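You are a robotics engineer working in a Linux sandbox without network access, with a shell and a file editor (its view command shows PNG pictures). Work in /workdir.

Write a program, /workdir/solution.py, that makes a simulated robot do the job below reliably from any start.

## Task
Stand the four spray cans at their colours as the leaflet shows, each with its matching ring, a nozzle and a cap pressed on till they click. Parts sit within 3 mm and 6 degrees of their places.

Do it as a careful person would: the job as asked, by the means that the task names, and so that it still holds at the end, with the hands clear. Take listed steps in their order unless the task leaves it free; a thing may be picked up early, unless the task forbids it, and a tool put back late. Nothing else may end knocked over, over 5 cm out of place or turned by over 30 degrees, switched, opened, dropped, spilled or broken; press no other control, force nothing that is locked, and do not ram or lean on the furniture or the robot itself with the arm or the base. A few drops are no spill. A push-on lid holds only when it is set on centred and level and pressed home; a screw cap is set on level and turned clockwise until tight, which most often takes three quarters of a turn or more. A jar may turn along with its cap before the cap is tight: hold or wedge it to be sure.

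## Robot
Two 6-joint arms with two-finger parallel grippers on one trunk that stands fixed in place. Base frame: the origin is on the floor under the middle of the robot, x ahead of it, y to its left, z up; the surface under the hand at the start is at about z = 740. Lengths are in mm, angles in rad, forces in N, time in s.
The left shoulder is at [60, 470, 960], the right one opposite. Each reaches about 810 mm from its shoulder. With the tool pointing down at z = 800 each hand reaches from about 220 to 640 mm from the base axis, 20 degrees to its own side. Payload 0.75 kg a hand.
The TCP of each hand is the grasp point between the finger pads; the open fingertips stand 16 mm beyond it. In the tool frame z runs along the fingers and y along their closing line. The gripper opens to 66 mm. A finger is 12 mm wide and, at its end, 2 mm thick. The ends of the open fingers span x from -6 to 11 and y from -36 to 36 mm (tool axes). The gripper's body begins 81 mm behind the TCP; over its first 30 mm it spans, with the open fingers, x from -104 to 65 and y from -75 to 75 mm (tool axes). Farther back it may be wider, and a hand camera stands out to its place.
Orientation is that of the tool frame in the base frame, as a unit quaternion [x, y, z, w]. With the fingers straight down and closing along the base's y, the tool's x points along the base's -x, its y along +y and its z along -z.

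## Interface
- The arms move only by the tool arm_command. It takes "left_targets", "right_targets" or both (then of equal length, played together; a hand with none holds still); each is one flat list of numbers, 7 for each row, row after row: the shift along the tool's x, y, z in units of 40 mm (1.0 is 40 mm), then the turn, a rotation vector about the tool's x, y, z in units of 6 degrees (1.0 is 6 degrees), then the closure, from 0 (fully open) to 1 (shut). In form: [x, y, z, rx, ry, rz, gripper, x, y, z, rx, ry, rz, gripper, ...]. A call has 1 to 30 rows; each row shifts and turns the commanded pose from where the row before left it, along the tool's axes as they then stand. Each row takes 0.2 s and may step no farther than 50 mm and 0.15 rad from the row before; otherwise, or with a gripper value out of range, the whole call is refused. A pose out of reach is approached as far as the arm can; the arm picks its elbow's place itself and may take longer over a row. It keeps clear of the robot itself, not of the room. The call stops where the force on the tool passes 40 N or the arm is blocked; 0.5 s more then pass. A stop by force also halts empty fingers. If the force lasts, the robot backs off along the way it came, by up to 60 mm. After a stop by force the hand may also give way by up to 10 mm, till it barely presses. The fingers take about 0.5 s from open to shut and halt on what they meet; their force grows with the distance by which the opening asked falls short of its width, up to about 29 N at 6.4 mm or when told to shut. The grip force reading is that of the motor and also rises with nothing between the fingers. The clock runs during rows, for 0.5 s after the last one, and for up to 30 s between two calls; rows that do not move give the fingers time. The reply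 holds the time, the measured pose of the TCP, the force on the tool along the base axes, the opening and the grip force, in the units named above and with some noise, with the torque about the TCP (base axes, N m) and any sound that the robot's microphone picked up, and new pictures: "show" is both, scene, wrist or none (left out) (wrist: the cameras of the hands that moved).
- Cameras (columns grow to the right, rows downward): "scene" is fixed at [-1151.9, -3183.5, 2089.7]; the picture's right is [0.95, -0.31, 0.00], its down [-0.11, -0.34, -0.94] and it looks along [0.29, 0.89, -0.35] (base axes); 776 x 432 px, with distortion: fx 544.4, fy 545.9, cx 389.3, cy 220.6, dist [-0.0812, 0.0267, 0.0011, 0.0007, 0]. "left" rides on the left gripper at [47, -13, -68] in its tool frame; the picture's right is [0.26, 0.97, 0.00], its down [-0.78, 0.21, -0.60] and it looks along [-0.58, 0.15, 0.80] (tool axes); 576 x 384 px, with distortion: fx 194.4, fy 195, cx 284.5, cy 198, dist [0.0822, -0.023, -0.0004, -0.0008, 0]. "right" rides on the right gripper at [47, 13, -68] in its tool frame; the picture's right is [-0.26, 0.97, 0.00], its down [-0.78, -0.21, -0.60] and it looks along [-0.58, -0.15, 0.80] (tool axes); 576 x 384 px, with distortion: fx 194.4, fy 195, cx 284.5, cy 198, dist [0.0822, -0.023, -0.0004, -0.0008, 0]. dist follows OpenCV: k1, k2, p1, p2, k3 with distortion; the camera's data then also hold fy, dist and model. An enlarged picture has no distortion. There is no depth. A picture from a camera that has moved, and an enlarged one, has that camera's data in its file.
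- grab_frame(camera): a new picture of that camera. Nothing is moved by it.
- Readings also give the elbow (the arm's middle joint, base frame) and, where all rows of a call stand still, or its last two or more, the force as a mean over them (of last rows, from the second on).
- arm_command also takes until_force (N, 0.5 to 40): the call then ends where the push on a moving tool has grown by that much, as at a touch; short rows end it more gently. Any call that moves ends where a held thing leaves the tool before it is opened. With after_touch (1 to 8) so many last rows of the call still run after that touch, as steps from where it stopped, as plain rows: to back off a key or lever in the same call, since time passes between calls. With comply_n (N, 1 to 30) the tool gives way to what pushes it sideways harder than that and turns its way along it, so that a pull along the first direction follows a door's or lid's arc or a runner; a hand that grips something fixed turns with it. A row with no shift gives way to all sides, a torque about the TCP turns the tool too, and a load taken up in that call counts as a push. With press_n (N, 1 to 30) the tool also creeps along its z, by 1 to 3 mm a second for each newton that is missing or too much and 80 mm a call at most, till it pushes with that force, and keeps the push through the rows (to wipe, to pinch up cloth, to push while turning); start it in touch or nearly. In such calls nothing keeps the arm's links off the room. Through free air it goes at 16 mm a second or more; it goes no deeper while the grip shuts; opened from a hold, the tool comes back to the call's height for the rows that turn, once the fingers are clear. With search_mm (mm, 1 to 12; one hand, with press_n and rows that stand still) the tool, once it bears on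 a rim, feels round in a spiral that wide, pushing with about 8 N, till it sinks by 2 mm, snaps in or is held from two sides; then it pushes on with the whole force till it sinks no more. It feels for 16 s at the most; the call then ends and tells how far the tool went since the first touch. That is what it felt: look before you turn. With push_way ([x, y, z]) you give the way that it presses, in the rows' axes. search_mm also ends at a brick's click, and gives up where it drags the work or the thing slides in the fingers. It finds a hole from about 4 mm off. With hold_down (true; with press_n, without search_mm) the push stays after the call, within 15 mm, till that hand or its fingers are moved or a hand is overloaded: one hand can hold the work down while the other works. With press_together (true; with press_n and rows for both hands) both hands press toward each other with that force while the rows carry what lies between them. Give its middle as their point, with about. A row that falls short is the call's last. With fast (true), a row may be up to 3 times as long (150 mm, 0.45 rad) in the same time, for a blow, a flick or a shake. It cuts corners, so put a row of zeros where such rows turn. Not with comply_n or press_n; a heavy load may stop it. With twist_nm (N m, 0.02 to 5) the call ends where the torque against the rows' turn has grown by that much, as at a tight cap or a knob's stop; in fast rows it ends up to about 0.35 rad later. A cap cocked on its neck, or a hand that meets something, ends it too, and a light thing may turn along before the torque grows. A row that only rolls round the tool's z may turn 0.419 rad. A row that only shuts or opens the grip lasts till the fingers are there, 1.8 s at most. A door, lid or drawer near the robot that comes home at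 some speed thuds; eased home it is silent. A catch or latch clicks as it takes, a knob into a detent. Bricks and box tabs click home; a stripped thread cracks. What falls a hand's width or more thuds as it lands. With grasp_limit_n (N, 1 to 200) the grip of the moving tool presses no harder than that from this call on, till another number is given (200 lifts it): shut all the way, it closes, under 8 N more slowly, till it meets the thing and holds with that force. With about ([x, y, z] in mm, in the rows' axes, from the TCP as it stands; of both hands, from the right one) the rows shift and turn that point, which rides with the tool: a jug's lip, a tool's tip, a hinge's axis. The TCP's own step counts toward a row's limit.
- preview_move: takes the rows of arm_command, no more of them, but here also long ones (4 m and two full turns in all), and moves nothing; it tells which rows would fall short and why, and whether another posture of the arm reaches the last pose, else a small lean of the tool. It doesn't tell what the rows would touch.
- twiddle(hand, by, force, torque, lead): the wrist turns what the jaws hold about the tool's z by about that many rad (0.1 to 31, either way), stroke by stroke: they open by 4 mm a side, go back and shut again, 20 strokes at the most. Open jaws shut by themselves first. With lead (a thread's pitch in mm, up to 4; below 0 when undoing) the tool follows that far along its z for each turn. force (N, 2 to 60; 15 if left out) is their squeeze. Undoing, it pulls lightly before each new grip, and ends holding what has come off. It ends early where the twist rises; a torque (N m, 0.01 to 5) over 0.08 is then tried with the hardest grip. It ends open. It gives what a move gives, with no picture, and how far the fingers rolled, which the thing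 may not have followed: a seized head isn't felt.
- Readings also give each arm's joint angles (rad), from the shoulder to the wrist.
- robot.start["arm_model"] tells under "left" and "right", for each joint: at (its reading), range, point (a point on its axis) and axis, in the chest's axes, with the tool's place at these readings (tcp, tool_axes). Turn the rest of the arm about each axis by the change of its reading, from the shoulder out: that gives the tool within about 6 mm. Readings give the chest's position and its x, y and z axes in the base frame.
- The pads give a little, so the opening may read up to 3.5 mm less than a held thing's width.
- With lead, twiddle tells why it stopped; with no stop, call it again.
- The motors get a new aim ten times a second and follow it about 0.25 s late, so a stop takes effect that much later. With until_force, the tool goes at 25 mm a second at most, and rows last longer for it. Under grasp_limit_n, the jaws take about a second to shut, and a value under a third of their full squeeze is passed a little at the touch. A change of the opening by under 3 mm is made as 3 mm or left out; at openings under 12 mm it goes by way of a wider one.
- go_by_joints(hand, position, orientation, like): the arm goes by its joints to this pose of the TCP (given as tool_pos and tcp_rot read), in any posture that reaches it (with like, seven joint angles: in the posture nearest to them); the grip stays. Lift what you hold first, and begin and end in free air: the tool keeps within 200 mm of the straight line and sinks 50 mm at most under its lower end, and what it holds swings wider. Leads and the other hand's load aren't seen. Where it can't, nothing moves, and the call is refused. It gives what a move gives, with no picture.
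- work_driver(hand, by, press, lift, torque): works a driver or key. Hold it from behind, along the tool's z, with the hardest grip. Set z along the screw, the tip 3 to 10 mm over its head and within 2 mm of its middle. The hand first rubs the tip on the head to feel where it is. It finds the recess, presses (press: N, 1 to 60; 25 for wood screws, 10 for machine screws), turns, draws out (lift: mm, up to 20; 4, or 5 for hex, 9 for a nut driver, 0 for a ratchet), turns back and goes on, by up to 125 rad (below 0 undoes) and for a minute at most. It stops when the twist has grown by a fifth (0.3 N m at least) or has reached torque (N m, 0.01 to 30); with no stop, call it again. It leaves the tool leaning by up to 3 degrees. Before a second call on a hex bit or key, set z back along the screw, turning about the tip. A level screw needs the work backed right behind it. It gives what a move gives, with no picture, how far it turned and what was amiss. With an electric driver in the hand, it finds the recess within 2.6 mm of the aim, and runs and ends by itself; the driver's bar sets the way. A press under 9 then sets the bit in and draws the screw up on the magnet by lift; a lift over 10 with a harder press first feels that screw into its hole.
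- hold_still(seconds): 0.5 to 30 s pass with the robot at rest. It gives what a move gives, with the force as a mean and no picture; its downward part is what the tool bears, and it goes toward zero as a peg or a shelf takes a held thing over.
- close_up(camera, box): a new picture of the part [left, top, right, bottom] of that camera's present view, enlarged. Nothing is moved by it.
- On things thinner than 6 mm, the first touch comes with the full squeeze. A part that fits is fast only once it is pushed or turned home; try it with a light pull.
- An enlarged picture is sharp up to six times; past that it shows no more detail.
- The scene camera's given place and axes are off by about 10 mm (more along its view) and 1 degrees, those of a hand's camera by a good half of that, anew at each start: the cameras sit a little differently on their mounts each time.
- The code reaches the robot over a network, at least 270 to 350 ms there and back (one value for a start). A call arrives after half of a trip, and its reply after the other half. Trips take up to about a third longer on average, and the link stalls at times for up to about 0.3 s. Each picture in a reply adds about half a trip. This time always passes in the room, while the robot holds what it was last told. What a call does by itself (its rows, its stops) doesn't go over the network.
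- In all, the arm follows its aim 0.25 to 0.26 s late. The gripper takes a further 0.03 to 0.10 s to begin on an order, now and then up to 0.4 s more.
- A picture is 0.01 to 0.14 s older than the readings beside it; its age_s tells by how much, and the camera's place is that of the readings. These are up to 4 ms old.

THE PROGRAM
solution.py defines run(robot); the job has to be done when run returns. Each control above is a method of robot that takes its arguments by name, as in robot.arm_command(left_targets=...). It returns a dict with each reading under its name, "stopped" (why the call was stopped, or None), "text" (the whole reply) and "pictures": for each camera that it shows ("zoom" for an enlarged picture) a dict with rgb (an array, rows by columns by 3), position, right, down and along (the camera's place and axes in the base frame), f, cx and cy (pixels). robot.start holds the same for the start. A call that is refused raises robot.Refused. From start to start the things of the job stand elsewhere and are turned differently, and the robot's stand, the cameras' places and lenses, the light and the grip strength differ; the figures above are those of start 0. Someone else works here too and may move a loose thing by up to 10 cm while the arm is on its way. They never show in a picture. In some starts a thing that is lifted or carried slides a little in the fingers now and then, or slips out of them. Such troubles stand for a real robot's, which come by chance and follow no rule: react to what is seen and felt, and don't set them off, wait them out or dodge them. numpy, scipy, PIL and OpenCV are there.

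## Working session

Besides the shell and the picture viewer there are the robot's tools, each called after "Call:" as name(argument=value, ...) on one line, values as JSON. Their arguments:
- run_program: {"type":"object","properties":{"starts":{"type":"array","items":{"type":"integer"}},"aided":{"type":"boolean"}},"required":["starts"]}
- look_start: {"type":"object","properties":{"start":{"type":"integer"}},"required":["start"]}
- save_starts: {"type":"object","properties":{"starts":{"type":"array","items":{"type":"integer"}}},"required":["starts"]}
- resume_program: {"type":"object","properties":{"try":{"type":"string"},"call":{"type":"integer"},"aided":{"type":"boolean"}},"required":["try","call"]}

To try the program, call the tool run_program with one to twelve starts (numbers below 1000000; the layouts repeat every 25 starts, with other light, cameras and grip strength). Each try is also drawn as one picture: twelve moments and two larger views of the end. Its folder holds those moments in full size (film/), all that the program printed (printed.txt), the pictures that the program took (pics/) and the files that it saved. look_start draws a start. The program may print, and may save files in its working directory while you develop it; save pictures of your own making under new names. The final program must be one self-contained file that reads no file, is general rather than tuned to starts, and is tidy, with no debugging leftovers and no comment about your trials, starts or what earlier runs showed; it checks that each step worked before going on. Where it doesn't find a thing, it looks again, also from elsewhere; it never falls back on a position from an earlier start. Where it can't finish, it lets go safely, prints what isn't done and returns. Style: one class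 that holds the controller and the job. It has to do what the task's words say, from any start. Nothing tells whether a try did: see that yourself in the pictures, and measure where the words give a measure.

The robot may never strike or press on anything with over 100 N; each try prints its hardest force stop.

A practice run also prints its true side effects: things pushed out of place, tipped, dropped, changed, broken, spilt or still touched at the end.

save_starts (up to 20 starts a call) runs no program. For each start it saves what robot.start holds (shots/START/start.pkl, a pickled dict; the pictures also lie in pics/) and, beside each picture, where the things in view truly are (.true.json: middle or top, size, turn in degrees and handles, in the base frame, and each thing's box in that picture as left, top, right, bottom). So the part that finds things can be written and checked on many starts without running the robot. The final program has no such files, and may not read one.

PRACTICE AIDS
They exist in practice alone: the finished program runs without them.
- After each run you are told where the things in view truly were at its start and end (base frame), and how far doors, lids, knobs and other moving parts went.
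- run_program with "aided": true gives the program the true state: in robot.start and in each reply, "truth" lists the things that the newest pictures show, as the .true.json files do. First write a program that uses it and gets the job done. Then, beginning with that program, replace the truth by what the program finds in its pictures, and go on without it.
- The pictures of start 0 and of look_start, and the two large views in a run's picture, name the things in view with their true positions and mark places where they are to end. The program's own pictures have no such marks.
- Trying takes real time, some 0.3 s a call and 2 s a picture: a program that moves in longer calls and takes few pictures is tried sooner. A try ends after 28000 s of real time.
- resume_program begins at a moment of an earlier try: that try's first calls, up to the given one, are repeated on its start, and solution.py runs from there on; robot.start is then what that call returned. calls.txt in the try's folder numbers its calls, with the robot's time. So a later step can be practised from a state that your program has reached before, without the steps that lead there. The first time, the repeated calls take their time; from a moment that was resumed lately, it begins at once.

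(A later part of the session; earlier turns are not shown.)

```bash
cd /workdir && grep -n -B14 -A14 "STOPPED" runs/034_start79/log.txt | cut -c1-220; echo ------; grep -n -B18 -A3 "delivered False" runs/034_start102/log.txt | cut -c1-200; echo -----; grep -n -B26 -A5 "delivered False" runs/034_start80/log.txt | cut -c1-200
```

```text
19-[64 t82] found? cap None 0.85 [ 292.58 -180.42  744.89] [0. 0. 1.] 
20-[64 t82] found? cap None 0.8 [ 364.84 -225.54  744.17] [0. 0. 1.] 
21-[64 t82] found? cap None 0.61 [ 462.99 -308.02  739.45] [ 0.03 -0.2   0.98] 
22-   ODD black safety cap [469.0, -309.0, 759.0] tilt 14 found 12
23-[64 t82] missing [] 
24-left [ 0.36  0.3   0.46 -1.27 -0.18 -2.4 ] [ 9.2  -5.02 -7.4 ] [-0.34  0.14 -0.22]
25-right [-0.46  0.44  0.09  0.37  1.18  2.35] [ 7.98  0.17 -5.84] [-0.47 -1.08  0.28]
26-[64 t82] PLAN can blue 1.82 left 80 32 280 0 [296.29 387.22 744.56] [447.8  -22.13 752.19] [0. 0. 1.] True 
27-[68 t118] locate socket 0.95 [1.22 0.63 0.09] [0. 0. 1.] v30
28-[73 t128] locate can 0.76 [1.01 0.42 0.15] [0. 0. 1.] v31
29-[76 t135] at part [-0.3  -0.14  0.05] 
30-[77 t137] gripped 51.0 
31-[78 t140] pick held 
32-   ! 81 arm_command ['stopped in row 6 (left hand): the held thing left the tool; the commanded pose is now the measured one']
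33:   ! STOPPED 81 arm_command stopped in row 6 (left hand): the held thing left the tool; the commanded pose is now the measured one
34-   ! NOT HOLDING 81 left 0.0 [291.39 318.29 858.58]
35-   ! NOT HOLDING 82 left 0.0 [291.32 317.69 858.78]
36-[82 t148] delivered False 
37-   truth blue spray can [281.0, 364.0, 813.0] tilt 0 yaw -97.0
38-   truth blue colour ring [324.0, 140.0, 754.0] tilt 0 yaw -55.0
39-[148 t233] stand [0.57, 0.57, 0.03] 
40-[148 t233] found? ring red 0.6 [333.76  58.39 744.64] [0. 0. 1.] 
41-[148 t233] found? ring yellow 0.64 [304.85 241.87 744.77] [0. 0. 1.] 
42-[148 t233] found? ring green 0.6 [327.49 -42.21 744.5 ] [0. 0. 1.] 
43-[148 t233] found? ring blue 0.61 [319.78 138.68 744.43] [0. 0. 1.] 
44-[148 t233] found? can red 0.51 [372.67 344.45 743.6 ] [0. 0. 1.] 
45-[148 t233] found? can yellow 0.52 [408.76 440.28 743.29] [0. 0. 1.] 
46-[148 t233] found? can green 0.5 [506.59 328.86 741.99] [0. 0. 1.] 
47-[148 t233] found? can blue 0.54 [278.16 362.9  744.3 ] [0. 0. 1.] 
------
235-  press 8 475 t962.1 r [-0.25 -0.14 -0.01] [0.44 0.04 0.3 ] F [-2.8, -3.4, 3.1] w 13.7 30.3
236-  press 12 476 t963.6 r [-0.37 -0.45 -0.19] [ 0.33  0.16 -0.11] F [-0.6, -2.3, 6.9] w 13.7 30.3
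237-  press 16 477 t965.0 r [-0.38 -0.25 -0.39] [ 0.39  0.28 -0.31] F [-1.8, -1.1, 9.4] w 13.7 29.8
238-  press 20 478 t966.5 r [-0.2  -0.25 -1.38] [ 0.34  0.32 -0.22] F [-2.1, -3.9, 11.7] w 13.7 29.9
239-   ! 479 arm_command ['heard: snap']
240-  press 25 479 t968.0 r [-0.51 -0.56 -4.05] [ 0.22  0.4  -0.25] F [-0.1, -0.6, 14.7] w 13.7 30.6
241-[482 t973] delivered True 
242-   truth white nozzle [515.0, 8.0, 890.0] tilt 1 yaw 94.0
243-[482 t973] PLAN nozzle red 19.44 right 9 25 350 0 [302.75  22.55 749.88] [516.24 -72.85 885.57] [0. 0. 1.] True 
244-[487 t987] locate nozzle 0.84 [-1.28  0.04  0.92] [0. 0. 1.] v100
245-[487 t987] outlet 0.0 0 0 
246-[489 t992] at part [0.14 0.9  1.  ] 
247-[490 t994] gripped 13.9 
248-[491 t996] pick held 
249-[496 t1006] held nozzle 0.73 0.67 [-1.43 -0.4   0.31] [ 0.05 -0.01  1.  ] v101
250-[499 t1010] shown 0.38 [-0.29  0.35 -4.07] v102
251-[499 t1010] outlet 0.0 0 0 
252-[499 t1010] outlet 0.0 0 0 
253:[500 t1013] delivered False 
254-   truth white nozzle [337.0, 1.0, 906.0] tilt 3 yaw -178.0
255-[504 t1020] held nozzle 0.71 0.66 [ 0.01 -0.03 -0.14] [-0.01 -0.01  1.  ] v103
256-  lower 506 t1024.3 r [-0.31  0.04 -0.46] [ 0.2   0.08 -0.01] F [-0.7, -1.1, 0.3] w 13.7 30.4
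-----
123-[251 t503] delivered True 
124-   truth blue spray can [548.0, -168.0, 823.0] tilt 0 yaw 143.0
125-   truth blue colour ring [437.0, -3.0, 754.0] tilt 0 yaw -92.0
126-[252 t503] locate can 0.68 [0.24 0.11 0.47] [0. 0. 1.] v53
127-[252 t503] seated [0.24 0.11 0.47] 
128-[252 t503] PLAN ring yellow 9.94 left 7.7 44 230 0 [426.42 132.02 748.03] [555.12  -2.27 864.45] [0. 0. 1.] True 
129-[256 t511] locate ring 0.97 [-0.7  -1.24 -0.35] [0. 0. 1.] v54
130-[260 t520] at part [ 0.76 -0.37  0.81] 
131-[261 t522] gripped 50.5 
132-[262 t524] pick held 
133-[272 t552] held ring 0.89 0.81 [-0.63  0.61 -2.03] [0.02 0.03 1.  ] v55
134-[273 t552] target 0.79 [ 0.41  0.17 -0.16] v56
135-hover 274 t556.2 l [-0.65  0.07 24.67] [-0.01  0.08 -0.  ] F [-2.7, 1.5, -0.5] w 50.5 33.4
136-  lower 275 t558.0 l [-0.7   0.5  18.56] [-0.12 -0.03 -0.2 ] F [-4.4, 4.9, -1.1] w 50.5 33.0
137-  lower 276 t559.9 l [ 0.4  -0.74 14.56] [-0.35 -0.22 -0.16] F [-1.1, 0.6, -0.6] w 50.5 32.6
138-  lower 277 t561.7 l [-0.93  0.62  8.67] [-0.08 -0.04 -0.32] F [1.6, -1.7, 1.1] w 50.5 32.6
139-  lower 278 t563.6 l [0.9  0.31 5.4 ] [-0.36 -0.29  0.12] F [-1.9, 1.2, 0.0] w 50.5 33.2
140-  lower 279 t565.5 l [-0.03 -0.03  0.68] [-0.2   0.04  0.  ] F [-3.5, 4.4, 0.2] w 50.5 33.0
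141-  press 12 280 t566.9 l [ 0.01  0.11 -0.19] [-0.2   0.04  0.  ] F [1.5, -0.9, 7.1] w 50.5 32.4
142-  press 20 281 t568.4 l [-0.09  0.42 -0.38] [-0.19  0.19  0.13] F [-1.9, 2.2, 10.5] w 50.5 33.2
143-  press 27 282 t569.8 l [ 0.11  0.32 -0.29] [-0.37  0.26  0.29] F [2.0, -1.7, 16.4] w 50.5 32.8
144-  press 32 283 t571.3 l [-0.08  0.33 -0.47] [-0.26  0.37  0.46] F [-1.8, 2.5, 19.7] w 50.5 33.3
145-  press 37 284 t572.9 l [-0.17  0.55 -0.56] [-0.21  0.51  0.49] F [-2.8, 2.9, 24.2] w 50.5 33.3
146-  press 42 285 t574.4 l [-0.17  0.55 -0.76] [-0.24  0.67  0.71] F [-3.1, 2.5, 25.5] w 50.5 32.9
147-  press 47 286 t575.8 l [-0.47  0.76 -1.05] [-0.37  0.88  0.89] F [-2.1, 3.1, 29.8] w 50.5 33.3
148-  press 52 287 t577.2 l [-0.66  1.28 -1.05] [-0.14  1.33  1.06] F [-5.8, 7.0, 29.5] w 50.5 33.4
149:[290 t583] delivered False 
150-   truth yellow spray can [552.0, -9.0, 823.0] tilt 0 yaw 94.0
151-   truth yellow colour ring [552.0, -9.0, 871.0] tilt 0 yaw 164.0
152-[291 t583] locate ring 0.83 [-0.04 -0.57  2.21] [-0.01  0.    1.  ] v57
153-[291 t583] PLAN ring yellow 8.43 left 7.7 44 230 0 [554.59  -1.56 866.07] [555.53  -2.09 864.29] [0. 0. 1.] True 
154-[296 t592] locate ring 0.84 [0.05 0.1  0.03] [-0.01  0.    1.  ] v58
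```

```bash
cd /workdir && cp solution.py /tmp/solution_final_b.py && diff /tmp/solution_final_a.py solution.py; grep -n "truth\|open(\|pickle\|imwrite" solution.py
```

```text
93a94
> # A nozzle's outlet is a red stub: its middle, half its width round the nozzle (degrees), and points on its two rims.
94a96,97
> OUTLET_RIMS = np.array([[x, 2.4 * np.cos(angle), 10.4 + 2.4 * np.sin(angle)] for angle in np.radians(range(0, 360, 15))
>                         for x in (8.2, np.sqrt(RADIUS["nozzle"] ** 2 - (2.4 * np.cos(angle)) ** 2))])
236a240,245
> def crimson(rgb, wood):
>     """How much each pixel has of the colour of a nozzle's outlet."""
>     r, g, b = np.moveaxis(rgb * (WOOD / wood), -1, 0)
>     return np.maximum((r + b) / 2 - g, 0) / np.maximum(r, 60)
> 
> 
1084c1093
<             r, g, b = (sample(view.rgb, self.project(view, points)) * (WOOD / self.wood)).T
---
>             seen = crimson(sample(view.rgb, self.project(view, points)), self.wood)
1086c1095
<             red, count = red + shown * np.maximum((r + b) / 2 - g, 0) / np.maximum(r, 60), count + shown
---
>             red, count = red + shown * seen, count + shown
1094a1104,1121
>     def gauge_outlet(self, nozzle, view):
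>         """Turn the nozzle's axes till its outlet best covers the red in a close picture; False if much is hidden."""
>         if not self.read_outlet(nozzle, [view], 0.12, 27):
>             return False
>         points = nozzle.base + (OUTLET + np.mgrid[0:1, -1:2, -1:2].reshape(3, -1).T) @ nozzle.axes.T
>         outlet = np.median(sample(view.rgb, self.project(view, points)), axis=0)
>         evidence = np.clip(2.5 * crimson(view.rgb, self.wood) / max(crimson(outlet, self.wood), 0.1) - 1, -1, 1)
>         evidence *= view.rgb[..., 0] > 0.45 * outlet[0]
> 
>         def covered(axes):
>             corners = 16 * self.project(view, nozzle.base + OUTLET_RIMS @ axes.T)
>             mask = np.zeros(evidence.shape, np.uint8)
>             return evidence[cv2.fillConvexPoly(mask, cv2.convexHull(corners.astype(np.int32)), 1, shift=4) > 0].sum()
> 
>         angles = np.radians(sorted(np.arange(-8, 8.1, 0.5), key=abs))
>         nozzle.axes = max((nozzle.axes @ rot_z(angle) for angle in angles), key=covered)
>         return True
> 
1133c1160
<         if match < CONVINCING[thing.kind] + 0.08 or with_outlet and not self.read_outlet(seen, [view], 0.12, 27):
---
>         if match < CONVINCING[thing.kind] + 0.08 or with_outlet and not self.gauge_outlet(seen, view):
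1245c1272
<         read = match > 0.3 and self.read_outlet(seen, [view], 0.12, 27)
---
>         read = match > 0.3 and self.gauge_outlet(seen, view)
```

Call:
run_program(starts=[83,84,86,87,88,89,103,127])

```text
start 83: the program ran to its end; ended at 1548 s after 784 calls; force stops 0; side effects: none; picture: runs/035_start83/film.png
truly, at the start (base frame, mm): can stand middle [540.0, -50.0, 764.0], turned -90.0 degrees; red spray can middle [470.0, 195.0, 813.0], turned -90.0 degrees; yellow spray can middle [569.0, 430.0, 766.0], turned -175.0 degrees; green spray can middle [603.0, 199.0, 813.0], turned 98.0 degrees; blue spray can middle [461.0, 447.0, 766.0], turned -2.0 degrees; red colour ring middle [435.0, -91.0, 754.0], turned -90.0 degrees; white nozzle middle [377.0, 15.0, 755.0], turned 164.0 degrees; black safety cap middle [487.0, -287.0, 763.0], turned 30.0 degrees; yellow colour ring middle [392.0, 147.0, 754.0], turned -40.0 degrees; white nozzle middle [358.0, -20.0, 755.0], turned -90.0 degrees; black safety cap middle [476.0, -354.0, 763.0], turned 44.0 degrees; green colour ring middle [431.0, -196.0, 754.0], turned -135.0 degrees; white nozzle middle [358.0, -80.0, 755.0], turned -90.0 degrees; black safety cap middle [624.0, -290.0, 763.0], turned -95.0 degrees; blue colour ring middle [435.0, -8.0, 754.0], turned -90.0 degrees; white nozzle middle [358.0, -140.0, 755.0], turned -90.0 degrees
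truly, at the end (base frame, mm): can stand middle [539.0, -50.0, 764.0], turned -90.0 degrees; red spray can middle [549.0, 69.0, 823.0], turned -130.0 degrees; yellow spray can middle [549.0, -11.0, 823.0], turned 22.0 degrees; green spray can middle [549.0, -91.0, 823.0], turned 38.0 degrees; blue spray can middle [549.0, -170.0, 823.0], turned -132.0 degrees; red colour ring middle [549.0, 69.0, 870.0], turned 1.0 degrees; black safety cap middle [549.0, -11.0, 890.0], turned 119.0 degrees; yellow colour ring middle [549.0, -11.0, 870.0], turned -129.0 degrees; black safety cap middle [549.0, -91.0, 890.0], turned 15.0 degrees; green colour ring middle [549.0, -91.0, 870.0], turned -176.0 degrees; black safety cap middle [549.0, 69.0, 890.0], turned -75.0 degrees; blue colour ring middle [549.0, -170.0, 870.0], turned -109.0 degrees; white nozzle middle [549.0, -170.0, 890.0], turned -90.0 degrees; black safety cap middle [549.0, -170.0, 890.0], turned -144.0 degrees
All four cans are complete.

start 84: the program ran to its end; ended at 1308 s after 668 calls; force stops 0; side effects: none; picture: runs/035_start84/film.png
truly, at the start (base frame, mm): can stand middle [490.0, -50.0, 764.0], turned -90.0 degrees; red spray can middle [324.0, 155.0, 813.0], turned -115.0 degrees; yellow spray can middle [457.0, 272.0, 813.0], turned -97.0 degrees; green spray can middle [511.0, 165.0, 813.0], turned 120.0 degrees; blue spray can middle [326.0, 236.0, 813.0], turned 70.0 degrees; red colour ring middle [385.0, -91.0, 754.0], turned -90.0 degrees; white nozzle middle [308.0, 40.0, 755.0], turned -90.0 degrees; black safety cap middle [433.0, -293.0, 763.0], turned 52.0 degrees; yellow colour ring middle [385.0, 75.0, 754.0], turned -90.0 degrees; white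 nozzle middle [308.0, -20.0, 755.0], turned -90.0 degrees; black safety cap middle [455.0, -398.0, 763.0], turned -42.0 degrees; green colour ring middle [332.0, -253.0, 754.0], turned 151.0 degrees; white nozzle middle [308.0, -80.0, 755.0], turned -90.0 degrees; black safety cap middle [542.0, -295.0, 763.0], turned -118.0 degrees; blue colour ring middle [385.0, -8.0, 754.0], turned -90.0 degrees; white nozzle middle [308.0, -140.0, 755.0], turned -90.0 degrees
truly, at the end (base frame, mm): can stand middle [490.0, -50.0, 764.0], turned -90.0 degrees; red spray can middle [500.0, 69.0, 823.0], turned 145.0 degrees; yellow spray can middle [500.0, -11.0, 823.0], turned -76.0 degrees; green spray can middle [501.0, -90.0, 823.0], turned 70.0 degrees; blue spray can middle [499.0, -170.0, 823.0], turned 41.0 degrees; red colour ring middle [500.0, 69.0, 870.0], turned -70.0 degrees; black safety cap middle [500.0, 69.0, 890.0], turned 161.0 degrees; yellow colour ring middle [500.0, -11.0, 870.0], turned -99.0 degrees; black safety cap middle [501.0, -90.0, 890.0], turned -63.0 degrees; green colour ring middle [501.0, -90.0, 870.0], turned -151.0 degrees; black safety cap middle [500.0, -11.0, 890.0], turned -147.0 degrees; blue colour ring middle [499.0, -170.0, 870.0], turned -108.0 degrees; black safety cap middle [499.0, -170.0, 890.0], turned -49.0 degrees
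All four cans are complete.

start 86: the program ran to its end; ended at 1553 s after 772 calls; force stops 0; side effects: none; picture: runs/035_start86/film.png
truly, at the start (base frame, mm): can stand middle [532.0, -57.0, 764.0], turned -91.0 degrees; red spray can middle [347.0, 163.0, 813.0], turned 66.0 degrees; yellow spray can middle [481.0, 276.0, 813.0], turned 108.0 degrees; green spray can middle [526.0, 170.0, 813.0], turned 172.0 degrees; blue spray can middle [343.0, 434.0, 766.0], turned 180.0 degrees; red colour ring middle [385.0, -91.0, 754.0], turned -90.0 degrees; white nozzle middle [308.0, 40.0, 755.0], turned -90.0 degrees; black safety cap middle [371.0, -319.0, 763.0], turned -80.0 degrees; yellow colour ring middle [385.0, 75.0, 754.0], turned -90.0 degrees; white nozzle middle [318.0, -15.0, 755.0], turned 29.0 degrees; black safety cap middle [420.0, -375.0, 763.0], turned -90.0 degrees; green colour ring middle [366.0, -210.0, 754.0], turned -62.0 degrees; white nozzle middle [316.0, -90.0, 755.0], turned -57.0 degrees; black safety cap middle [568.0, -292.0, 763.0], turned -19.0 degrees; blue colour ring middle [408.0, -6.0, 754.0], turned 95.0 degrees; white nozzle middle [308.0, -140.0, 755.0], turned -90.0 degrees
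truly, at the end (base frame, mm): can stand middle [531.0, -57.0, 764.0], turned -91.0 degrees; red spray can middle [544.0, 62.0, 823.0], turned 37.0 degrees; yellow spray can middle [542.0, -18.0, 823.0], turned 168.0 degrees; green spray can middle [540.0, -98.0, 823.0], turned 111.0 degrees; blue spray can middle [539.0, -177.0, 823.0], turned -63.0 degrees; red colour ring middle [544.0, 62.0, 870.0], turned -88.0 degrees; black safety cap middle [544.0, 62.0, 890.0], turned -59.0 degrees; yellow colour ring middle [542.0, -18.0, 870.0], turned -128.0 degrees; black safety cap middle [540.0, -98.0, 890.0], turned -141.0 degrees; green colour ring middle [540.0, -98.0, 870.0], turned -12.0 degrees; black safety cap middle [542.0, -18.0, 890.0], turned -39.0 degrees; blue colour ring middle [539.0, -177.0, 870.0], turned 75.0 degrees; white nozzle middle [539.0, -177.0, 890.0], turned -91.0 degrees; black safety cap middle [539.0, -177.0, 890.0], turned -29.0 degrees
All four cans are complete.

start 87: the program ran to its end; ended at 1476 s after 761 calls; force stops 0; side effects: none; picture: runs/035_start87/film.png
truly, at the start (base frame, mm): can stand middle [490.0, 0.0, 764.0], turned -90.0 degrees; red spray can middle [382.0, 216.0, 813.0], turned -59.0 degrees; yellow spray can middle [491.0, 288.0, 813.0], turned 99.0 degrees; green spray can middle [571.0, 262.0, 813.0], turned 63.0 degrees; blue spray can middle [362.0, 365.0, 813.0], turned 17.0 degrees; red colour ring middle [368.0, -73.0, 754.0], turned -70.0 degrees; white nozzle middle [308.0, 90.0, 755.0], turned -90.0 degrees; black safety cap middle [472.0, -216.0, 763.0], turned 18.0 degrees; yellow colour ring middle [385.0, 125.0, 754.0], turned -90.0 degrees; white nozzle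 middle [308.0, 30.0, 755.0], turned -90.0 degrees; black safety cap middle [420.0, -325.0, 763.0], turned -90.0 degrees; green colour ring middle [350.0, -184.0, 754.0], turned 36.0 degrees; white nozzle middle [308.0, -30.0, 755.0], turned -90.0 degrees; black safety cap middle [542.0, -225.0, 763.0], turned -54.0 degrees; blue colour ring middle [385.0, 42.0, 754.0], turned -90.0 degrees; white nozzle middle [308.0, -90.0, 755.0], turned -90.0 degrees
truly, at the end (base frame, mm): can stand middle [490.0, 0.0, 764.0], turned -90.0 degrees; red spray can middle [501.0, 120.0, 823.0], turned -69.0 degrees; yellow spray can middle [499.0, 40.0, 823.0], turned 60.0 degrees; green spray can middle [500.0, -41.0, 823.0], turned 103.0 degrees; blue spray can middle [500.0, -120.0, 823.0], turned -14.0 degrees; red colour ring middle [501.0, 120.0, 870.0], turned -51.0 degrees; white nozzle middle [501.0, 120.0, 890.0], turned -90.0 degrees; black safety cap middle [500.0, -41.0, 890.0], turned -11.0 degrees; yellow colour ring middle [499.0, 40.0, 870.0], turned -118.0 degrees; black safety cap middle [500.0, -120.0, 890.0], turned -31.0 degrees; green colour ring middle [500.0, -41.0, 870.0], turned 77.0 degrees; black safety cap middle [499.0, 40.0, 890.0], turned -83.0 degrees; blue colour ring middle [500.0, -120.0, 870.0], turned -110.0 degrees; black safety cap middle [501.0, 120.0, 890.0], turned -125.0 degrees
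All four cans are complete.

start 88: the program ran to its end; ended at 1344 s after 698 calls; force stops 0; side effects: none; picture: runs/035_start88/film.png
truly, at the start (base frame, mm): can stand middle [497.0, -96.0, 764.0], turned -90.0 degrees; red spray can middle [381.0, 142.0, 813.0], turned 87.0 degrees; yellow spray can middle [411.0, 340.0, 805.0], turned -156.0 degrees; green spray can middle [553.0, 220.0, 813.0], turned 153.0 degrees; blue spray can middle [418.0, 239.0, 813.0], turned -90.0 degrees; red colour ring middle [392.0, -137.0, 754.0], turned -90.0 degrees; white nozzle middle [315.0, -6.0, 755.0], turned -90.0 degrees; black safety cap middle [361.0, -356.0, 763.0], turned -149.0 degrees; yellow colour ring middle [392.0, 29.0, 754.0], turned -90.0 degrees; white nozzle middle [331.0, -66.0, 755.0], turned 55.0 degrees; black safety cap middle [465.0, -435.0, 763.0], turned 94.0 degrees; green colour ring middle [392.0, -220.0, 754.0], turned -90.0 degrees; white nozzle middle [315.0, -126.0, 755.0], turned -90.0 degrees; black safety cap middle [506.0, -305.0, 763.0], turned -41.0 degrees; blue colour ring middle [392.0, -54.0, 754.0], turned -90.0 degrees; white nozzle middle [315.0, -186.0, 755.0], turned -90.0 degrees
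truly, at the end (base frame, mm): can stand middle [497.0, -96.0, 764.0], turned -90.0 degrees; red spray can middle [507.0, 24.0, 823.0], turned 47.0 degrees; yellow spray can middle [508.0, -55.0, 823.0], turned 144.0 degrees; green spray can middle [507.0, -135.0, 823.0], turned 93.0 degrees; blue spray can middle [508.0, -216.0, 823.0], turned -150.0 degrees; red colour ring middle [507.0, 24.0, 870.0], turned 20.0 degrees; black safety cap middle [508.0, -55.0, 890.0], turned 144.0 degrees; yellow colour ring middle [508.0, -55.0, 870.0], turned -110.0 degrees; black safety cap middle [508.0, -216.0, 890.0], turned 96.0 degrees; green colour ring middle [507.0, -135.0, 870.0], turned -122.0 degrees; black safety cap middle [507.0, 24.0, 890.0], turned -72.0 degrees; blue colour ring middle [508.0, -216.0, 870.0], turned -120.0 degrees; white nozzle middle [508.0, -216.0, 890.0], turned -90.0 degrees; black safety cap middle [507.0, -135.0, 890.0], turned -34.0 degrees
All four cans are complete.

start 89: the program ran to its end; ended at 1583 s after 828 calls; force stops 0; side effects: none; picture: runs/035_start89/film.png
truly, at the start (base frame, mm): can stand middle [588.0, 57.0, 764.0], turned -89.0 degrees; red spray can middle [473.0, 266.0, 813.0], turned 61.0 degrees; yellow spray can middle [613.0, 410.0, 813.0], turned -4.0 degrees; green spray can middle [570.0, 294.0, 813.0], turned -60.0 degrees; blue spray can middle [477.0, 543.0, 766.0], turned 2.0 degrees; red colour ring middle [483.0, 14.0, 754.0], turned -89.0 degrees; white nozzle middle [404.0, 143.0, 755.0], turned -89.0 degrees; black safety cap middle [477.0, -197.0, 763.0], turned -4.0 degrees; yellow colour ring middle [480.0, 180.0, 754.0], turned -89.0 degrees; white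 nozzle middle [405.0, 83.0, 755.0], turned -89.0 degrees; black safety cap middle [564.0, -277.0, 763.0], turned 97.0 degrees; green colour ring middle [456.0, -100.0, 754.0], turned -144.0 degrees; white nozzle middle [411.0, 32.0, 755.0], turned 56.0 degrees; black safety cap middle [628.0, -207.0, 763.0], turned -160.0 degrees; blue colour ring middle [482.0, 97.0, 754.0], turned -89.0 degrees; white nozzle middle [408.0, -37.0, 755.0], turned -89.0 degrees
truly, at the end (base frame, mm): can stand middle [588.0, 57.0, 764.0], turned -89.0 degrees; red spray can middle [595.0, 177.0, 823.0], turned 82.0 degrees; yellow spray can middle [597.0, 97.0, 823.0], turned -63.0 degrees; green spray can middle [598.0, 18.0, 823.0], turned -38.0 degrees; blue spray can middle [601.0, -62.0, 823.0], turned 159.0 degrees; red colour ring middle [595.0, 177.0, 870.0], turned -69.0 degrees; white nozzle middle [595.0, 177.0, 890.0], turned -89.0 degrees; black safety cap middle [601.0, -62.0, 890.0], turned -83.0 degrees; yellow colour ring middle [597.0, 97.0, 870.0], turned -157.0 degrees; black safety cap middle [597.0, 97.0, 890.0], turned 120.0 degrees; green colour ring middle [598.0, 18.0, 870.0], turned -143.0 degrees; black safety cap middle [598.0, 18.0, 890.0], turned -98.0 degrees; blue colour ring middle [601.0, -62.0, 870.0], turned -97.0 degrees; black safety cap middle [595.0, 177.0, 890.0], turned 76.0 degrees
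All four cans are complete.

start 103: the program ran to its end; ended at 1480 s after 723 calls; force stops 0; side effects: none; picture: runs/035_start103/film.png
truly, at the start (base frame, mm): can stand middle [587.0, -47.0, 764.0], turned -89.0 degrees; red spray can middle [445.0, 204.0, 813.0], turned -112.0 degrees; yellow spray can middle [584.0, 432.0, 766.0], turned -176.0 degrees; green spray can middle [659.0, 194.0, 813.0], turned 167.0 degrees; blue spray can middle [480.0, 324.0, 813.0], turned -43.0 degrees; red colour ring middle [482.0, -90.0, 754.0], turned -89.0 degrees; white nozzle middle [413.0, 39.0, 755.0], turned 78.0 degrees; black safety cap middle [493.0, -296.0, 763.0], turned 56.0 degrees; yellow colour ring middle [451.0, 115.0, 754.0], turned -111.0 degrees; white nozzle middle [429.0, -43.0, 755.0], turned -94.0 degrees; black safety cap middle [528.0, -429.0, 763.0], turned -25.0 degrees; green colour ring middle [496.0, -208.0, 754.0], turned -94.0 degrees; white nozzle middle [405.0, -79.0, 755.0], turned -89.0 degrees; black safety cap middle [679.0, -308.0, 763.0], turned -140.0 degrees; blue colour ring middle [481.0, -7.0, 754.0], turned -89.0 degrees; white nozzle middle [406.0, -139.0, 755.0], turned -89.0 degrees
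truly, at the end (base frame, mm): can stand middle [586.0, -48.0, 764.0], turned -89.0 degrees; red spray can middle [595.0, 72.0, 823.0], turned 168.0 degrees; yellow spray can middle [595.0, -8.0, 823.0], turned 4.0 degrees; green spray can middle [596.0, -88.0, 823.0], turned 88.0 degrees; blue spray can middle [597.0, -168.0, 823.0], turned -94.0 degrees; red colour ring middle [595.0, 72.0, 870.0], turned -84.0 degrees; black safety cap middle [595.0, -8.0, 890.0], turned 78.0 degrees; yellow colour ring middle [595.0, -8.0, 870.0], turned -122.0 degrees; black safety cap middle [597.0, -168.0, 890.0], turned 46.0 degrees; green colour ring middle [596.0, -88.0, 870.0], turned -34.0 degrees; black safety cap middle [595.0, 72.0, 890.0], turned -130.0 degrees; blue colour ring middle [597.0, -168.0, 870.0], turned -109.0 degrees; white nozzle middle [597.0, -168.0, 890.0], turned -90.0 degrees; black safety cap middle [596.0, -88.0, 890.0], turned 132.0 degrees
All four cans are complete.

start 127: the program ran to its end; ended at 1770 s after 910 calls; force stops 0; side effects: none; picture: runs/035_start127/film.png
truly, at the start (base frame, mm): can stand middle [523.0, 49.0, 764.0], turned 95.0 degrees; red spray can middle [410.0, 303.0, 813.0], turned -88.0 degrees; yellow spray can middle [499.0, 541.0, 766.0], turned -178.0 degrees; green spray can middle [548.0, 318.0, 813.0], turned 40.0 degrees; blue spray can middle [388.0, 534.0, 766.0], turned 178.0 degrees; red colour ring middle [386.0, 15.0, 754.0], turned -88.0 degrees; white nozzle middle [304.0, 143.0, 755.0], turned -88.0 degrees; black safety cap middle [429.0, -187.0, 763.0], turned -88.0 degrees; yellow colour ring middle [359.0, 225.0, 754.0], turned 131.0 degrees; white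 nozzle middle [306.0, 83.0, 755.0], turned -88.0 degrees; black safety cap middle [439.0, -342.0, 760.0], turned -127.0 degrees; green colour ring middle [382.0, -127.0, 754.0], turned 14.0 degrees; white nozzle middle [308.0, 23.0, 755.0], turned -88.0 degrees; black safety cap middle [523.0, -206.0, 763.0], turned -16.0 degrees; blue colour ring middle [383.0, 98.0, 754.0], turned -88.0 degrees; white nozzle middle [338.0, -36.0, 755.0], turned 154.0 degrees
truly, at the end (base frame, mm): can stand middle [523.0, 49.0, 764.0], turned 95.0 degrees; red spray can middle [522.0, -71.0, 823.0], turned -92.0 degrees; yellow spray can middle [516.0, 8.0, 823.0], turned 6.0 degrees; green spray can middle [510.0, 89.0, 823.0], turned 15.0 degrees; blue spray can middle [504.0, 168.0, 823.0], turned -43.0 degrees; red colour ring middle [522.0, -71.0, 870.0], turned -26.0 degrees; white nozzle middle [504.0, 168.0, 890.0], turned 95.0 degrees; black safety cap middle [516.0, 8.0, 890.0], turned -174.0 degrees; yellow colour ring middle [516.0, 8.0, 870.0], turned 29.0 degrees; black safety cap middle [504.0, 168.0, 890.0], turned 37.0 degrees; green colour ring middle [510.0, 89.0, 870.0], turned 19.0 degrees; black safety cap middle [522.0, -71.0, 890.0], turned -22.0 degrees; blue colour ring middle [504.0, 168.0, 870.0], turned -81.0 degrees; black safety cap middle [510.0, 89.0, 890.0], turned 34.0 degrees
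All four cans are complete.
```

Call:
run_program(starts=[90,91,92,93,95,96,100,101])

```text
start 90: the program ran to its end; ended at 1436 s after 755 calls; force stops 0; side effects: none; picture: runs/036_start90/film.png
truly, at the start (base frame, mm): can stand middle [440.0, 0.0, 764.0], turned -90.0 degrees; red spray can middle [299.0, 243.0, 813.0], turned 93.0 degrees; yellow spray can middle [474.0, 352.0, 813.0], turned -136.0 degrees; green spray can middle [500.0, 272.0, 813.0], turned 75.0 degrees; blue spray can middle [358.0, 367.0, 813.0], turned -78.0 degrees; red colour ring middle [335.0, -41.0, 754.0], turned -90.0 degrees; white nozzle middle [258.0, 90.0, 755.0], turned -90.0 degrees; black safety cap middle [386.0, -262.0, 763.0], turned 12.0 degrees; yellow colour ring middle [335.0, 125.0, 754.0], turned -90.0 degrees; white nozzle middle [258.0, 30.0, 755.0], turned -90.0 degrees; black safety cap middle [398.0, -406.0, 759.0], turned -122.0 degrees; green colour ring middle [299.0, -172.0, 754.0], turned 117.0 degrees; white nozzle middle [258.0, -3.0, 755.0], turned 105.0 degrees; black safety cap middle [502.0, -213.0, 763.0], turned 152.0 degrees; blue colour ring middle [335.0, 42.0, 754.0], turned -90.0 degrees; white nozzle middle [258.0, -90.0, 755.0], turned -90.0 degrees
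truly, at the end (base frame, mm): can stand middle [440.0, 0.0, 764.0], turned -90.0 degrees; red spray can middle [450.0, 120.0, 823.0], turned 72.0 degrees; yellow spray can middle [451.0, 40.0, 823.0], turned -136.0 degrees; green spray can middle [451.0, -40.0, 823.0], turned 55.0 degrees; blue spray can middle [451.0, -120.0, 823.0], turned -133.0 degrees; red colour ring middle [450.0, 120.0, 870.0], turned -71.0 degrees; black safety cap middle [451.0, -40.0, 890.0], turned -21.0 degrees; yellow colour ring middle [451.0, 40.0, 870.0], turned -93.0 degrees; black safety cap middle [451.0, -120.0, 890.0], turned 10.0 degrees; green colour ring middle [451.0, -40.0, 870.0], turned 155.0 degrees; black safety cap middle [451.0, 40.0, 890.0], turned 123.0 degrees; blue colour ring middle [451.0, -120.0, 870.0], turned -110.0 degrees; black safety cap middle [450.0, 120.0, 890.0], turned -69.0 degrees
All four cans are complete.

start 91: the program ran to its end; ended at 1379 s after 707 calls; force stops 0; side effects: none; picture: runs/036_start91/film.png
truly, at the start (base frame, mm): can stand middle [489.0, -5.0, 764.0], turned -90.0 degrees; red spray can middle [417.0, 240.0, 813.0], turned -90.0 degrees; yellow spray can middle [474.0, 481.0, 766.0], turned -176.0 degrees; green spray can middle [485.0, 236.0, 813.0], turned 6.0 degrees; blue spray can middle [373.0, 480.0, 766.0], turned -176.0 degrees; red colour ring middle [384.0, -46.0, 754.0], turned -90.0 degrees; white nozzle middle [307.0, 84.0, 755.0], turned -90.0 degrees; black safety cap middle [359.0, -299.0, 763.0], turned -16.0 degrees; yellow colour ring middle [325.0, 186.0, 754.0], turned -140.0 degrees; white nozzle middle [310.0, 48.0, 755.0], turned -93.0 degrees; black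 safety cap middle [451.0, -322.0, 763.0], turned -114.0 degrees; green colour ring middle [371.0, -169.0, 754.0], turned -161.0 degrees; white nozzle middle [307.0, -36.0, 755.0], turned -90.0 degrees; black safety cap middle [483.0, -231.0, 763.0], turned 140.0 degrees; blue colour ring middle [375.0, 70.0, 754.0], turned -54.0 degrees; white nozzle middle [308.0, -96.0, 755.0], turned -90.0 degrees
truly, at the end (base frame, mm): can stand middle [489.0, -4.0, 764.0], turned -90.0 degrees; red spray can middle [497.0, 116.0, 823.0], turned -109.0 degrees; yellow spray can middle [499.0, 35.0, 823.0], turned 64.0 degrees; green spray can middle [499.0, -44.0, 823.0], turned -51.0 degrees; blue spray can middle [499.0, -124.0, 823.0], turned 61.0 degrees; red colour ring middle [497.0, 116.0, 870.0], turned -69.0 degrees; black safety cap middle [497.0, 116.0, 890.0], turned 36.0 degrees; yellow colour ring middle [499.0, 35.0, 870.0], turned -93.0 degrees; black safety cap middle [499.0, -44.0, 890.0], turned -35.0 degrees; green colour ring middle [499.0, -44.0, 870.0], turned -120.0 degrees; black safety cap middle [499.0, 35.0, 890.0], turned -160.0 degrees; blue colour ring middle [499.0, -124.0, 870.0], turned -73.0 degrees; white nozzle middle [499.0, -124.0, 890.0], turned -89.0 degrees; black safety cap middle [499.0, -124.0, 890.0], turned -66.0 degrees
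All four cans are complete.

start 92: the program ran to its end; ended at 1408 s after 730 calls; force stops 0; side effects: none; picture: runs/036_start92/film.png
truly, at the start (base frame, mm): can stand middle [540.0, -50.0, 764.0], turned -90.0 degrees; red spray can middle [513.0, 186.0, 813.0], turned 69.0 degrees; yellow spray can middle [578.0, 387.0, 805.0], turned -73.0 degrees; green spray can middle [611.0, 222.0, 813.0], turned -35.0 degrees; blue spray can middle [389.0, 453.0, 766.0], turned -1.0 degrees; red colour ring middle [435.0, -91.0, 754.0], turned -90.0 degrees; white nozzle middle [358.0, 40.0, 755.0], turned -90.0 degrees; black safety cap middle [407.0, -274.0, 763.0], turned 90.0 degrees; yellow colour ring middle [442.0, 107.0, 754.0], turned 101.0 degrees; white nozzle middle [385.0, -24.0, 755.0], turned 47.0 degrees; black safety cap middle [484.0, -381.0, 763.0], turned 95.0 degrees; green colour ring middle [435.0, -174.0, 754.0], turned -90.0 degrees; white nozzle middle [358.0, -62.0, 755.0], turned -120.0 degrees; black safety cap middle [532.0, -274.0, 763.0], turned -17.0 degrees; blue colour ring middle [435.0, -8.0, 754.0], turned -90.0 degrees; white nozzle middle [379.0, -138.0, 755.0], turned -1.0 degrees
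truly, at the end (base frame, mm): can stand middle [540.0, -50.0, 764.0], turned -90.0 degrees; red spray can middle [550.0, 70.0, 823.0], turned 39.0 degrees; yellow spray can middle [550.0, -11.0, 823.0], turned -172.0 degrees; green spray can middle [550.0, -91.0, 823.0], turned -57.0 degrees; blue spray can middle [550.0, -171.0, 823.0], turned -77.0 degrees; red colour ring middle [550.0, 70.0, 870.0], turned -70.0 degrees; black safety cap middle [550.0, 70.0, 890.0], turned 98.0 degrees; yellow colour ring middle [550.0, -11.0, 870.0], turned -176.0 degrees; black safety cap middle [550.0, -91.0, 890.0], turned 174.0 degrees; green colour ring middle [550.0, -91.0, 870.0], turned -130.0 degrees; white nozzle middle [550.0, -171.0, 890.0], turned -90.0 degrees; black safety cap middle [550.0, -11.0, 890.0], turned -89.0 degrees; blue colour ring middle [550.0, -171.0, 870.0], turned -109.0 degrees; black safety cap middle [550.0, -171.0, 890.0], turned -152.0 degrees
All four cans are complete.

start 93: the program ran to its end; ended at 1530 s after 779 calls; force stops 0; side effects: none; picture: runs/036_start93/film.png
truly, at the start (base frame, mm): can stand middle [490.0, -50.0, 764.0], turned -90.0 degrees; red spray can middle [383.0, 186.0, 813.0], turned -89.0 degrees; yellow spray can middle [509.0, 337.0, 813.0], turned -157.0 degrees; green spray can middle [537.0, 195.0, 813.0], turned 114.0 degrees; blue spray can middle [420.0, 311.0, 813.0], turned -124.0 degrees; red colour ring middle [357.0, -88.0, 754.0], turned -96.0 degrees; white nozzle middle [308.0, 40.0, 755.0], turned -90.0 degrees; black safety cap middle [402.0, -272.0, 763.0], turned -124.0 degrees; yellow colour ring middle [385.0, 75.0, 754.0], turned -90.0 degrees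; white nozzle middle [336.0, -29.0, 755.0], turned 153.0 degrees; black safety cap middle [433.0, -407.0, 763.0], turned 47.0 degrees; green colour ring middle [385.0, -174.0, 754.0], turned -90.0 degrees; white nozzle middle [308.0, -80.0, 755.0], turned -90.0 degrees; black safety cap middle [528.0, -321.0, 763.0], turned 8.0 degrees; blue colour ring middle [385.0, -8.0, 754.0], turned -90.0 degrees; white nozzle middle [324.0, -141.0, 755.0], turned -19.0 degrees
truly, at the end (base frame, mm): can stand middle [490.0, -50.0, 764.0], turned -90.0 degrees; red spray can middle [499.0, 70.0, 823.0], turned -120.0 degrees; yellow spray can middle [500.0, -10.0, 823.0], turned -127.0 degrees; green spray can middle [499.0, -90.0, 823.0], turned 55.0 degrees; blue spray can middle [500.0, -170.0, 823.0], turned -175.0 degrees; red colour ring middle [499.0, 70.0, 870.0], turned -80.0 degrees; black safety cap middle [500.0, -10.0, 890.0], turned 165.0 degrees; yellow colour ring middle [500.0, -10.0, 870.0], turned -100.0 degrees; black safety cap middle [500.0, -170.0, 890.0], turned 74.0 degrees; green colour ring middle [499.0, -90.0, 870.0], turned -91.0 degrees; black safety cap middle [499.0, 70.0, 890.0], turned 49.0 degrees; blue colour ring middle [500.0, -170.0, 870.0], turned -120.0 degrees; black safety cap middle [499.0, -90.0, 890.0], turned -99.0 degrees
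All four cans are complete.

start 95: the program ran to its end; ended at 2974 s after 1625 calls; force stops 1, the hardest at 44 N; side effects: none; picture: runs/036_start95/film.png
truly, at the start (base frame, mm): can stand middle [493.0, -6.0, 764.0], turned -90.0 degrees; red spray can middle [334.0, 244.0, 813.0], turned 112.0 degrees; yellow spray can middle [439.0, 481.0, 766.0], turned -2.0 degrees; green spray can middle [524.0, 239.0, 813.0], turned -90.0 degrees; blue spray can middle [332.0, 477.0, 766.0], turned 0.0 degrees; red colour ring middle [387.0, -46.0, 754.0], turned -90.0 degrees; white nozzle middle [311.0, 86.0, 755.0], turned -90.0 degrees; black safety cap middle [374.0, -257.0, 763.0], turned 67.0 degrees; yellow colour ring middle [370.0, 149.0, 754.0], turned 139.0 degrees; white nozzle middle [311.0, 26.0, 755.0], turned -90.0 degrees; black safety cap middle [435.0, -360.0, 763.0], turned 53.0 degrees; green colour ring middle [380.0, -165.0, 754.0], turned 136.0 degrees; white nozzle middle [310.0, -34.0, 755.0], turned -90.0 degrees; black safety cap middle [513.0, -214.0, 763.0], turned -66.0 degrees; blue colour ring middle [388.0, 37.0, 754.0], turned -90.0 degrees; white nozzle middle [310.0, -94.0, 755.0], turned -90.0 degrees
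truly, at the end (base frame, mm): can stand middle [493.0, -6.0, 764.0], turned -90.0 degrees; red spray can middle [503.0, 114.0, 823.0], turned 101.0 degrees; yellow spray can middle [503.0, 34.0, 823.0], turned -27.0 degrees; green spray can middle [503.0, -45.0, 823.0], turned 76.0 degrees; blue spray can middle [502.0, -125.0, 823.0], turned -119.0 degrees; red colour ring middle [503.0, 114.0, 870.0], turned -71.0 degrees; black safety cap middle [503.0, 114.0, 890.0], turned 106.0 degrees; yellow colour ring middle [503.0, 34.0, 870.0], turned -162.0 degrees; black safety cap middle [436.0, -360.0, 763.0], turned 53.0 degrees; green colour ring middle [503.0, -45.0, 870.0], turned 19.0 degrees; white nozzle middle [311.0, -34.0, 755.0], turned -90.0 degrees; black safety cap middle [503.0, 34.0, 890.0], turned -107.0 degrees; blue colour ring middle [502.0, -125.0, 870.0], turned -110.0 degrees; black safety cap middle [502.0, -125.0, 890.0], turned 140.0 degrees
Not done: ring at green, nozzle at green, cap at green

start 96: the program ran to its end; ended at 1397 s after 695 calls; force stops 0; side effects: none; picture: runs/036_start96/film.png
truly, at the start (base frame, mm): can stand middle [440.0, -50.0, 764.0], turned -90.0 degrees; red spray can middle [370.0, 195.0, 813.0], turned -90.0 degrees; yellow spray can middle [468.0, 442.0, 766.0], turned -8.0 degrees; green spray can middle [526.0, 211.0, 813.0], turned -133.0 degrees; blue spray can middle [360.0, 335.0, 813.0], turned 58.0 degrees; red colour ring middle [347.0, -73.0, 754.0], turned 1.0 degrees; white nozzle middle [258.0, 40.0, 755.0], turned -90.0 degrees; black safety cap middle [300.0, -314.0, 763.0], turned -114.0 degrees; yellow colour ring middle [293.0, 152.0, 754.0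], turned -48.0 degrees; white nozzle middle [258.0, -20.0, 755.0], turned -90.0 degrees; black safety cap middle [370.0, -375.0, 763.0], turned -90.0 degrees; green colour ring middle [311.0, -216.0, 754.0], turned -161.0 degrees; white nozzle middle [258.0, -80.0, 755.0], turned -90.0 degrees; black safety cap middle [490.0, -265.0, 763.0], turned -163.0 degrees; blue colour ring middle [335.0, -8.0, 754.0], turned -90.0 degrees; white nozzle middle [258.0, -140.0, 755.0], turned -90.0 degrees
truly, at the end (base frame, mm): can stand middle [440.0, -50.0, 764.0], turned -90.0 degrees; red spray can middle [449.0, 70.0, 823.0], turned -99.0 degrees; yellow spray can middle [449.0, -10.0, 823.0], turned -73.0 degrees; green spray can middle [450.0, -90.0, 823.0], turned -162.0 degrees; blue spray can middle [450.0, -170.0, 823.0], turned -2.0 degrees; red colour ring middle [449.0, 70.0, 870.0], turned 13.0 degrees; white nozzle middle [449.0, 70.0, 890.0], turned -91.0 degrees; black safety cap middle [449.0, 70.0, 890.0], turned -142.0 degrees; yellow colour ring middle [449.0, -10.0, 870.0], turned 15.0 degrees; white nozzle middle [449.0, -10.0, 890.0], turned -90.0 degrees; black safety cap middle [450.0, -90.0, 890.0], turned -8.0 degrees; green colour ring middle [450.0, -90.0, 870.0], turned -121.0 degrees; black safety cap middle [449.0, -10.0, 890.0], turned -173.0 degrees; blue colour ring middle [450.0, -170.0, 870.0], turned -110.0 degrees; black safety cap middle [450.0, -170.0, 890.0], turned -61.0 degrees
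All four cans are complete.

start 100: the program ran to its end; ended at 1454 s after 737 calls; force stops 0; side effects: none; picture: runs/036_start100/film.png
truly, at the start (base frame, mm): can stand middle [550.0, -52.0, 764.0], turned -89.0 degrees; red spray can middle [425.0, 151.0, 813.0], turned 81.0 degrees; yellow spray can middle [531.0, 386.0, 805.0], turned 2.0 degrees; green spray can middle [559.0, 176.0, 813.0], turned 90.0 degrees; blue spray can middle [445.0, 259.0, 813.0], turned -10.0 degrees; red colour ring middle [445.0, -95.0, 754.0], turned -89.0 degrees; white nozzle middle [393.0, 15.0, 755.0], turned -21.0 degrees; black safety cap middle [503.0, -277.0, 763.0], turned 88.0 degrees; yellow colour ring middle [443.0, 71.0, 754.0], turned -89.0 degrees; white nozzle middle [367.0, -25.0, 755.0], turned -89.0 degrees; black safety cap middle [503.0, -465.0, 755.0], turned 21.0 degrees; green colour ring middle [434.0, -181.0, 754.0], turned 12.0 degrees; white nozzle middle [368.0, -85.0, 755.0], turned -89.0 degrees; black safety cap middle [636.0, -305.0, 763.0], turned -48.0 degrees; blue colour ring middle [461.0, -10.0, 754.0], turned 95.0 degrees; white nozzle middle [369.0, -145.0, 755.0], turned -89.0 degrees
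truly, at the end (base frame, mm): can stand middle [549.0, -53.0, 764.0], turned -89.0 degrees; red spray can middle [557.0, 67.0, 823.0], turned 41.0 degrees; yellow spray can middle [558.0, -13.0, 823.0], turned -6.0 degrees; green spray can middle [559.0, -93.0, 823.0], turned 47.0 degrees; blue spray can middle [560.0, -172.0, 823.0], turned -52.0 degrees; red colour ring middle [557.0, 67.0, 870.0], turned -69.0 degrees; black safety cap middle [558.0, -13.0, 890.0], turned 39.0 degrees; yellow colour ring middle [558.0, -13.0, 870.0], turned -78.0 degrees; black safety cap middle [560.0, -172.0, 890.0], turned 122.0 degrees; green colour ring middle [559.0, -93.0, 870.0], turned -32.0 degrees; black safety cap middle [557.0, 67.0, 890.0], turned 22.0 degrees; blue colour ring middle [560.0, -172.0, 870.0], turned 74.0 degrees; white nozzle middle [560.0, -172.0, 890.0], turned -90.0 degrees; black safety cap middle [559.0, -93.0, 890.0], turned 38.0 degrees
All four cans are complete.

start 101: the program ran to its end; ended at 1443 s after 729 calls; force stops 0; side effects: none; picture: runs/036_start101/film.png
truly, at the start (base frame, mm): can stand middle [490.0, 50.0, 764.0], turned -90.0 degrees; red spray can middle [462.0, 301.0, 813.0], turned 25.0 degrees; yellow spray can middle [535.0, 403.0, 813.0], turned -58.0 degrees; green spray can middle [552.0, 315.0, 813.0], turned -179.0 degrees; blue spray can middle [378.0, 363.0, 813.0], turned -72.0 degrees; red colour ring middle [385.0, 9.0, 754.0], turned -90.0 degrees; white nozzle middle [308.0, 140.0, 755.0], turned -90.0 degrees; black safety cap middle [400.0, -223.0, 763.0], turned 42.0 degrees; yellow colour ring middle [341.0, 250.0, 754.0], turned -39.0 degrees; white nozzle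 middle [326.0, 105.0, 755.0], turned -50.0 degrees; black safety cap middle [419.0, -308.0, 763.0], turned -5.0 degrees; green colour ring middle [370.0, -73.0, 754.0], turned -134.0 degrees; white nozzle middle [308.0, 20.0, 755.0], turned -90.0 degrees; black safety cap middle [503.0, -214.0, 763.0], turned 100.0 degrees; blue colour ring middle [385.0, 92.0, 754.0], turned -90.0 degrees; white nozzle middle [308.0, -40.0, 755.0], turned -90.0 degrees
truly, at the end (base frame, mm): can stand middle [490.0, 49.0, 764.0], turned -90.0 degrees; red spray can middle [500.0, 170.0, 823.0], turned -5.0 degrees; yellow spray can middle [501.0, 89.0, 823.0], turned -88.0 degrees; green spray can middle [500.0, 8.0, 823.0], turned 90.0 degrees; blue spray can middle [500.0, -70.0, 823.0], turned -93.0 degrees; red colour ring middle [500.0, 170.0, 870.0], turned -71.0 degrees; white nozzle middle [500.0, 170.0, 890.0], turned -89.0 degrees; black safety cap middle [500.0, -70.0, 890.0], turned -1.0 degrees; yellow colour ring middle [501.0, 89.0, 870.0], turned 10.0 degrees; black safety cap middle [500.0, 170.0, 890.0], turned 67.0 degrees; green colour ring middle [500.0, 8.0, 870.0], turned -155.0 degrees; black safety cap middle [500.0, 8.0, 890.0], turned 61.0 degrees; blue colour ring middle [500.0, -70.0, 870.0], turned -110.0 degrees; black safety cap middle [501.0, 89.0, 890.0], turned -115.0 degrees
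All four cans are complete.
```

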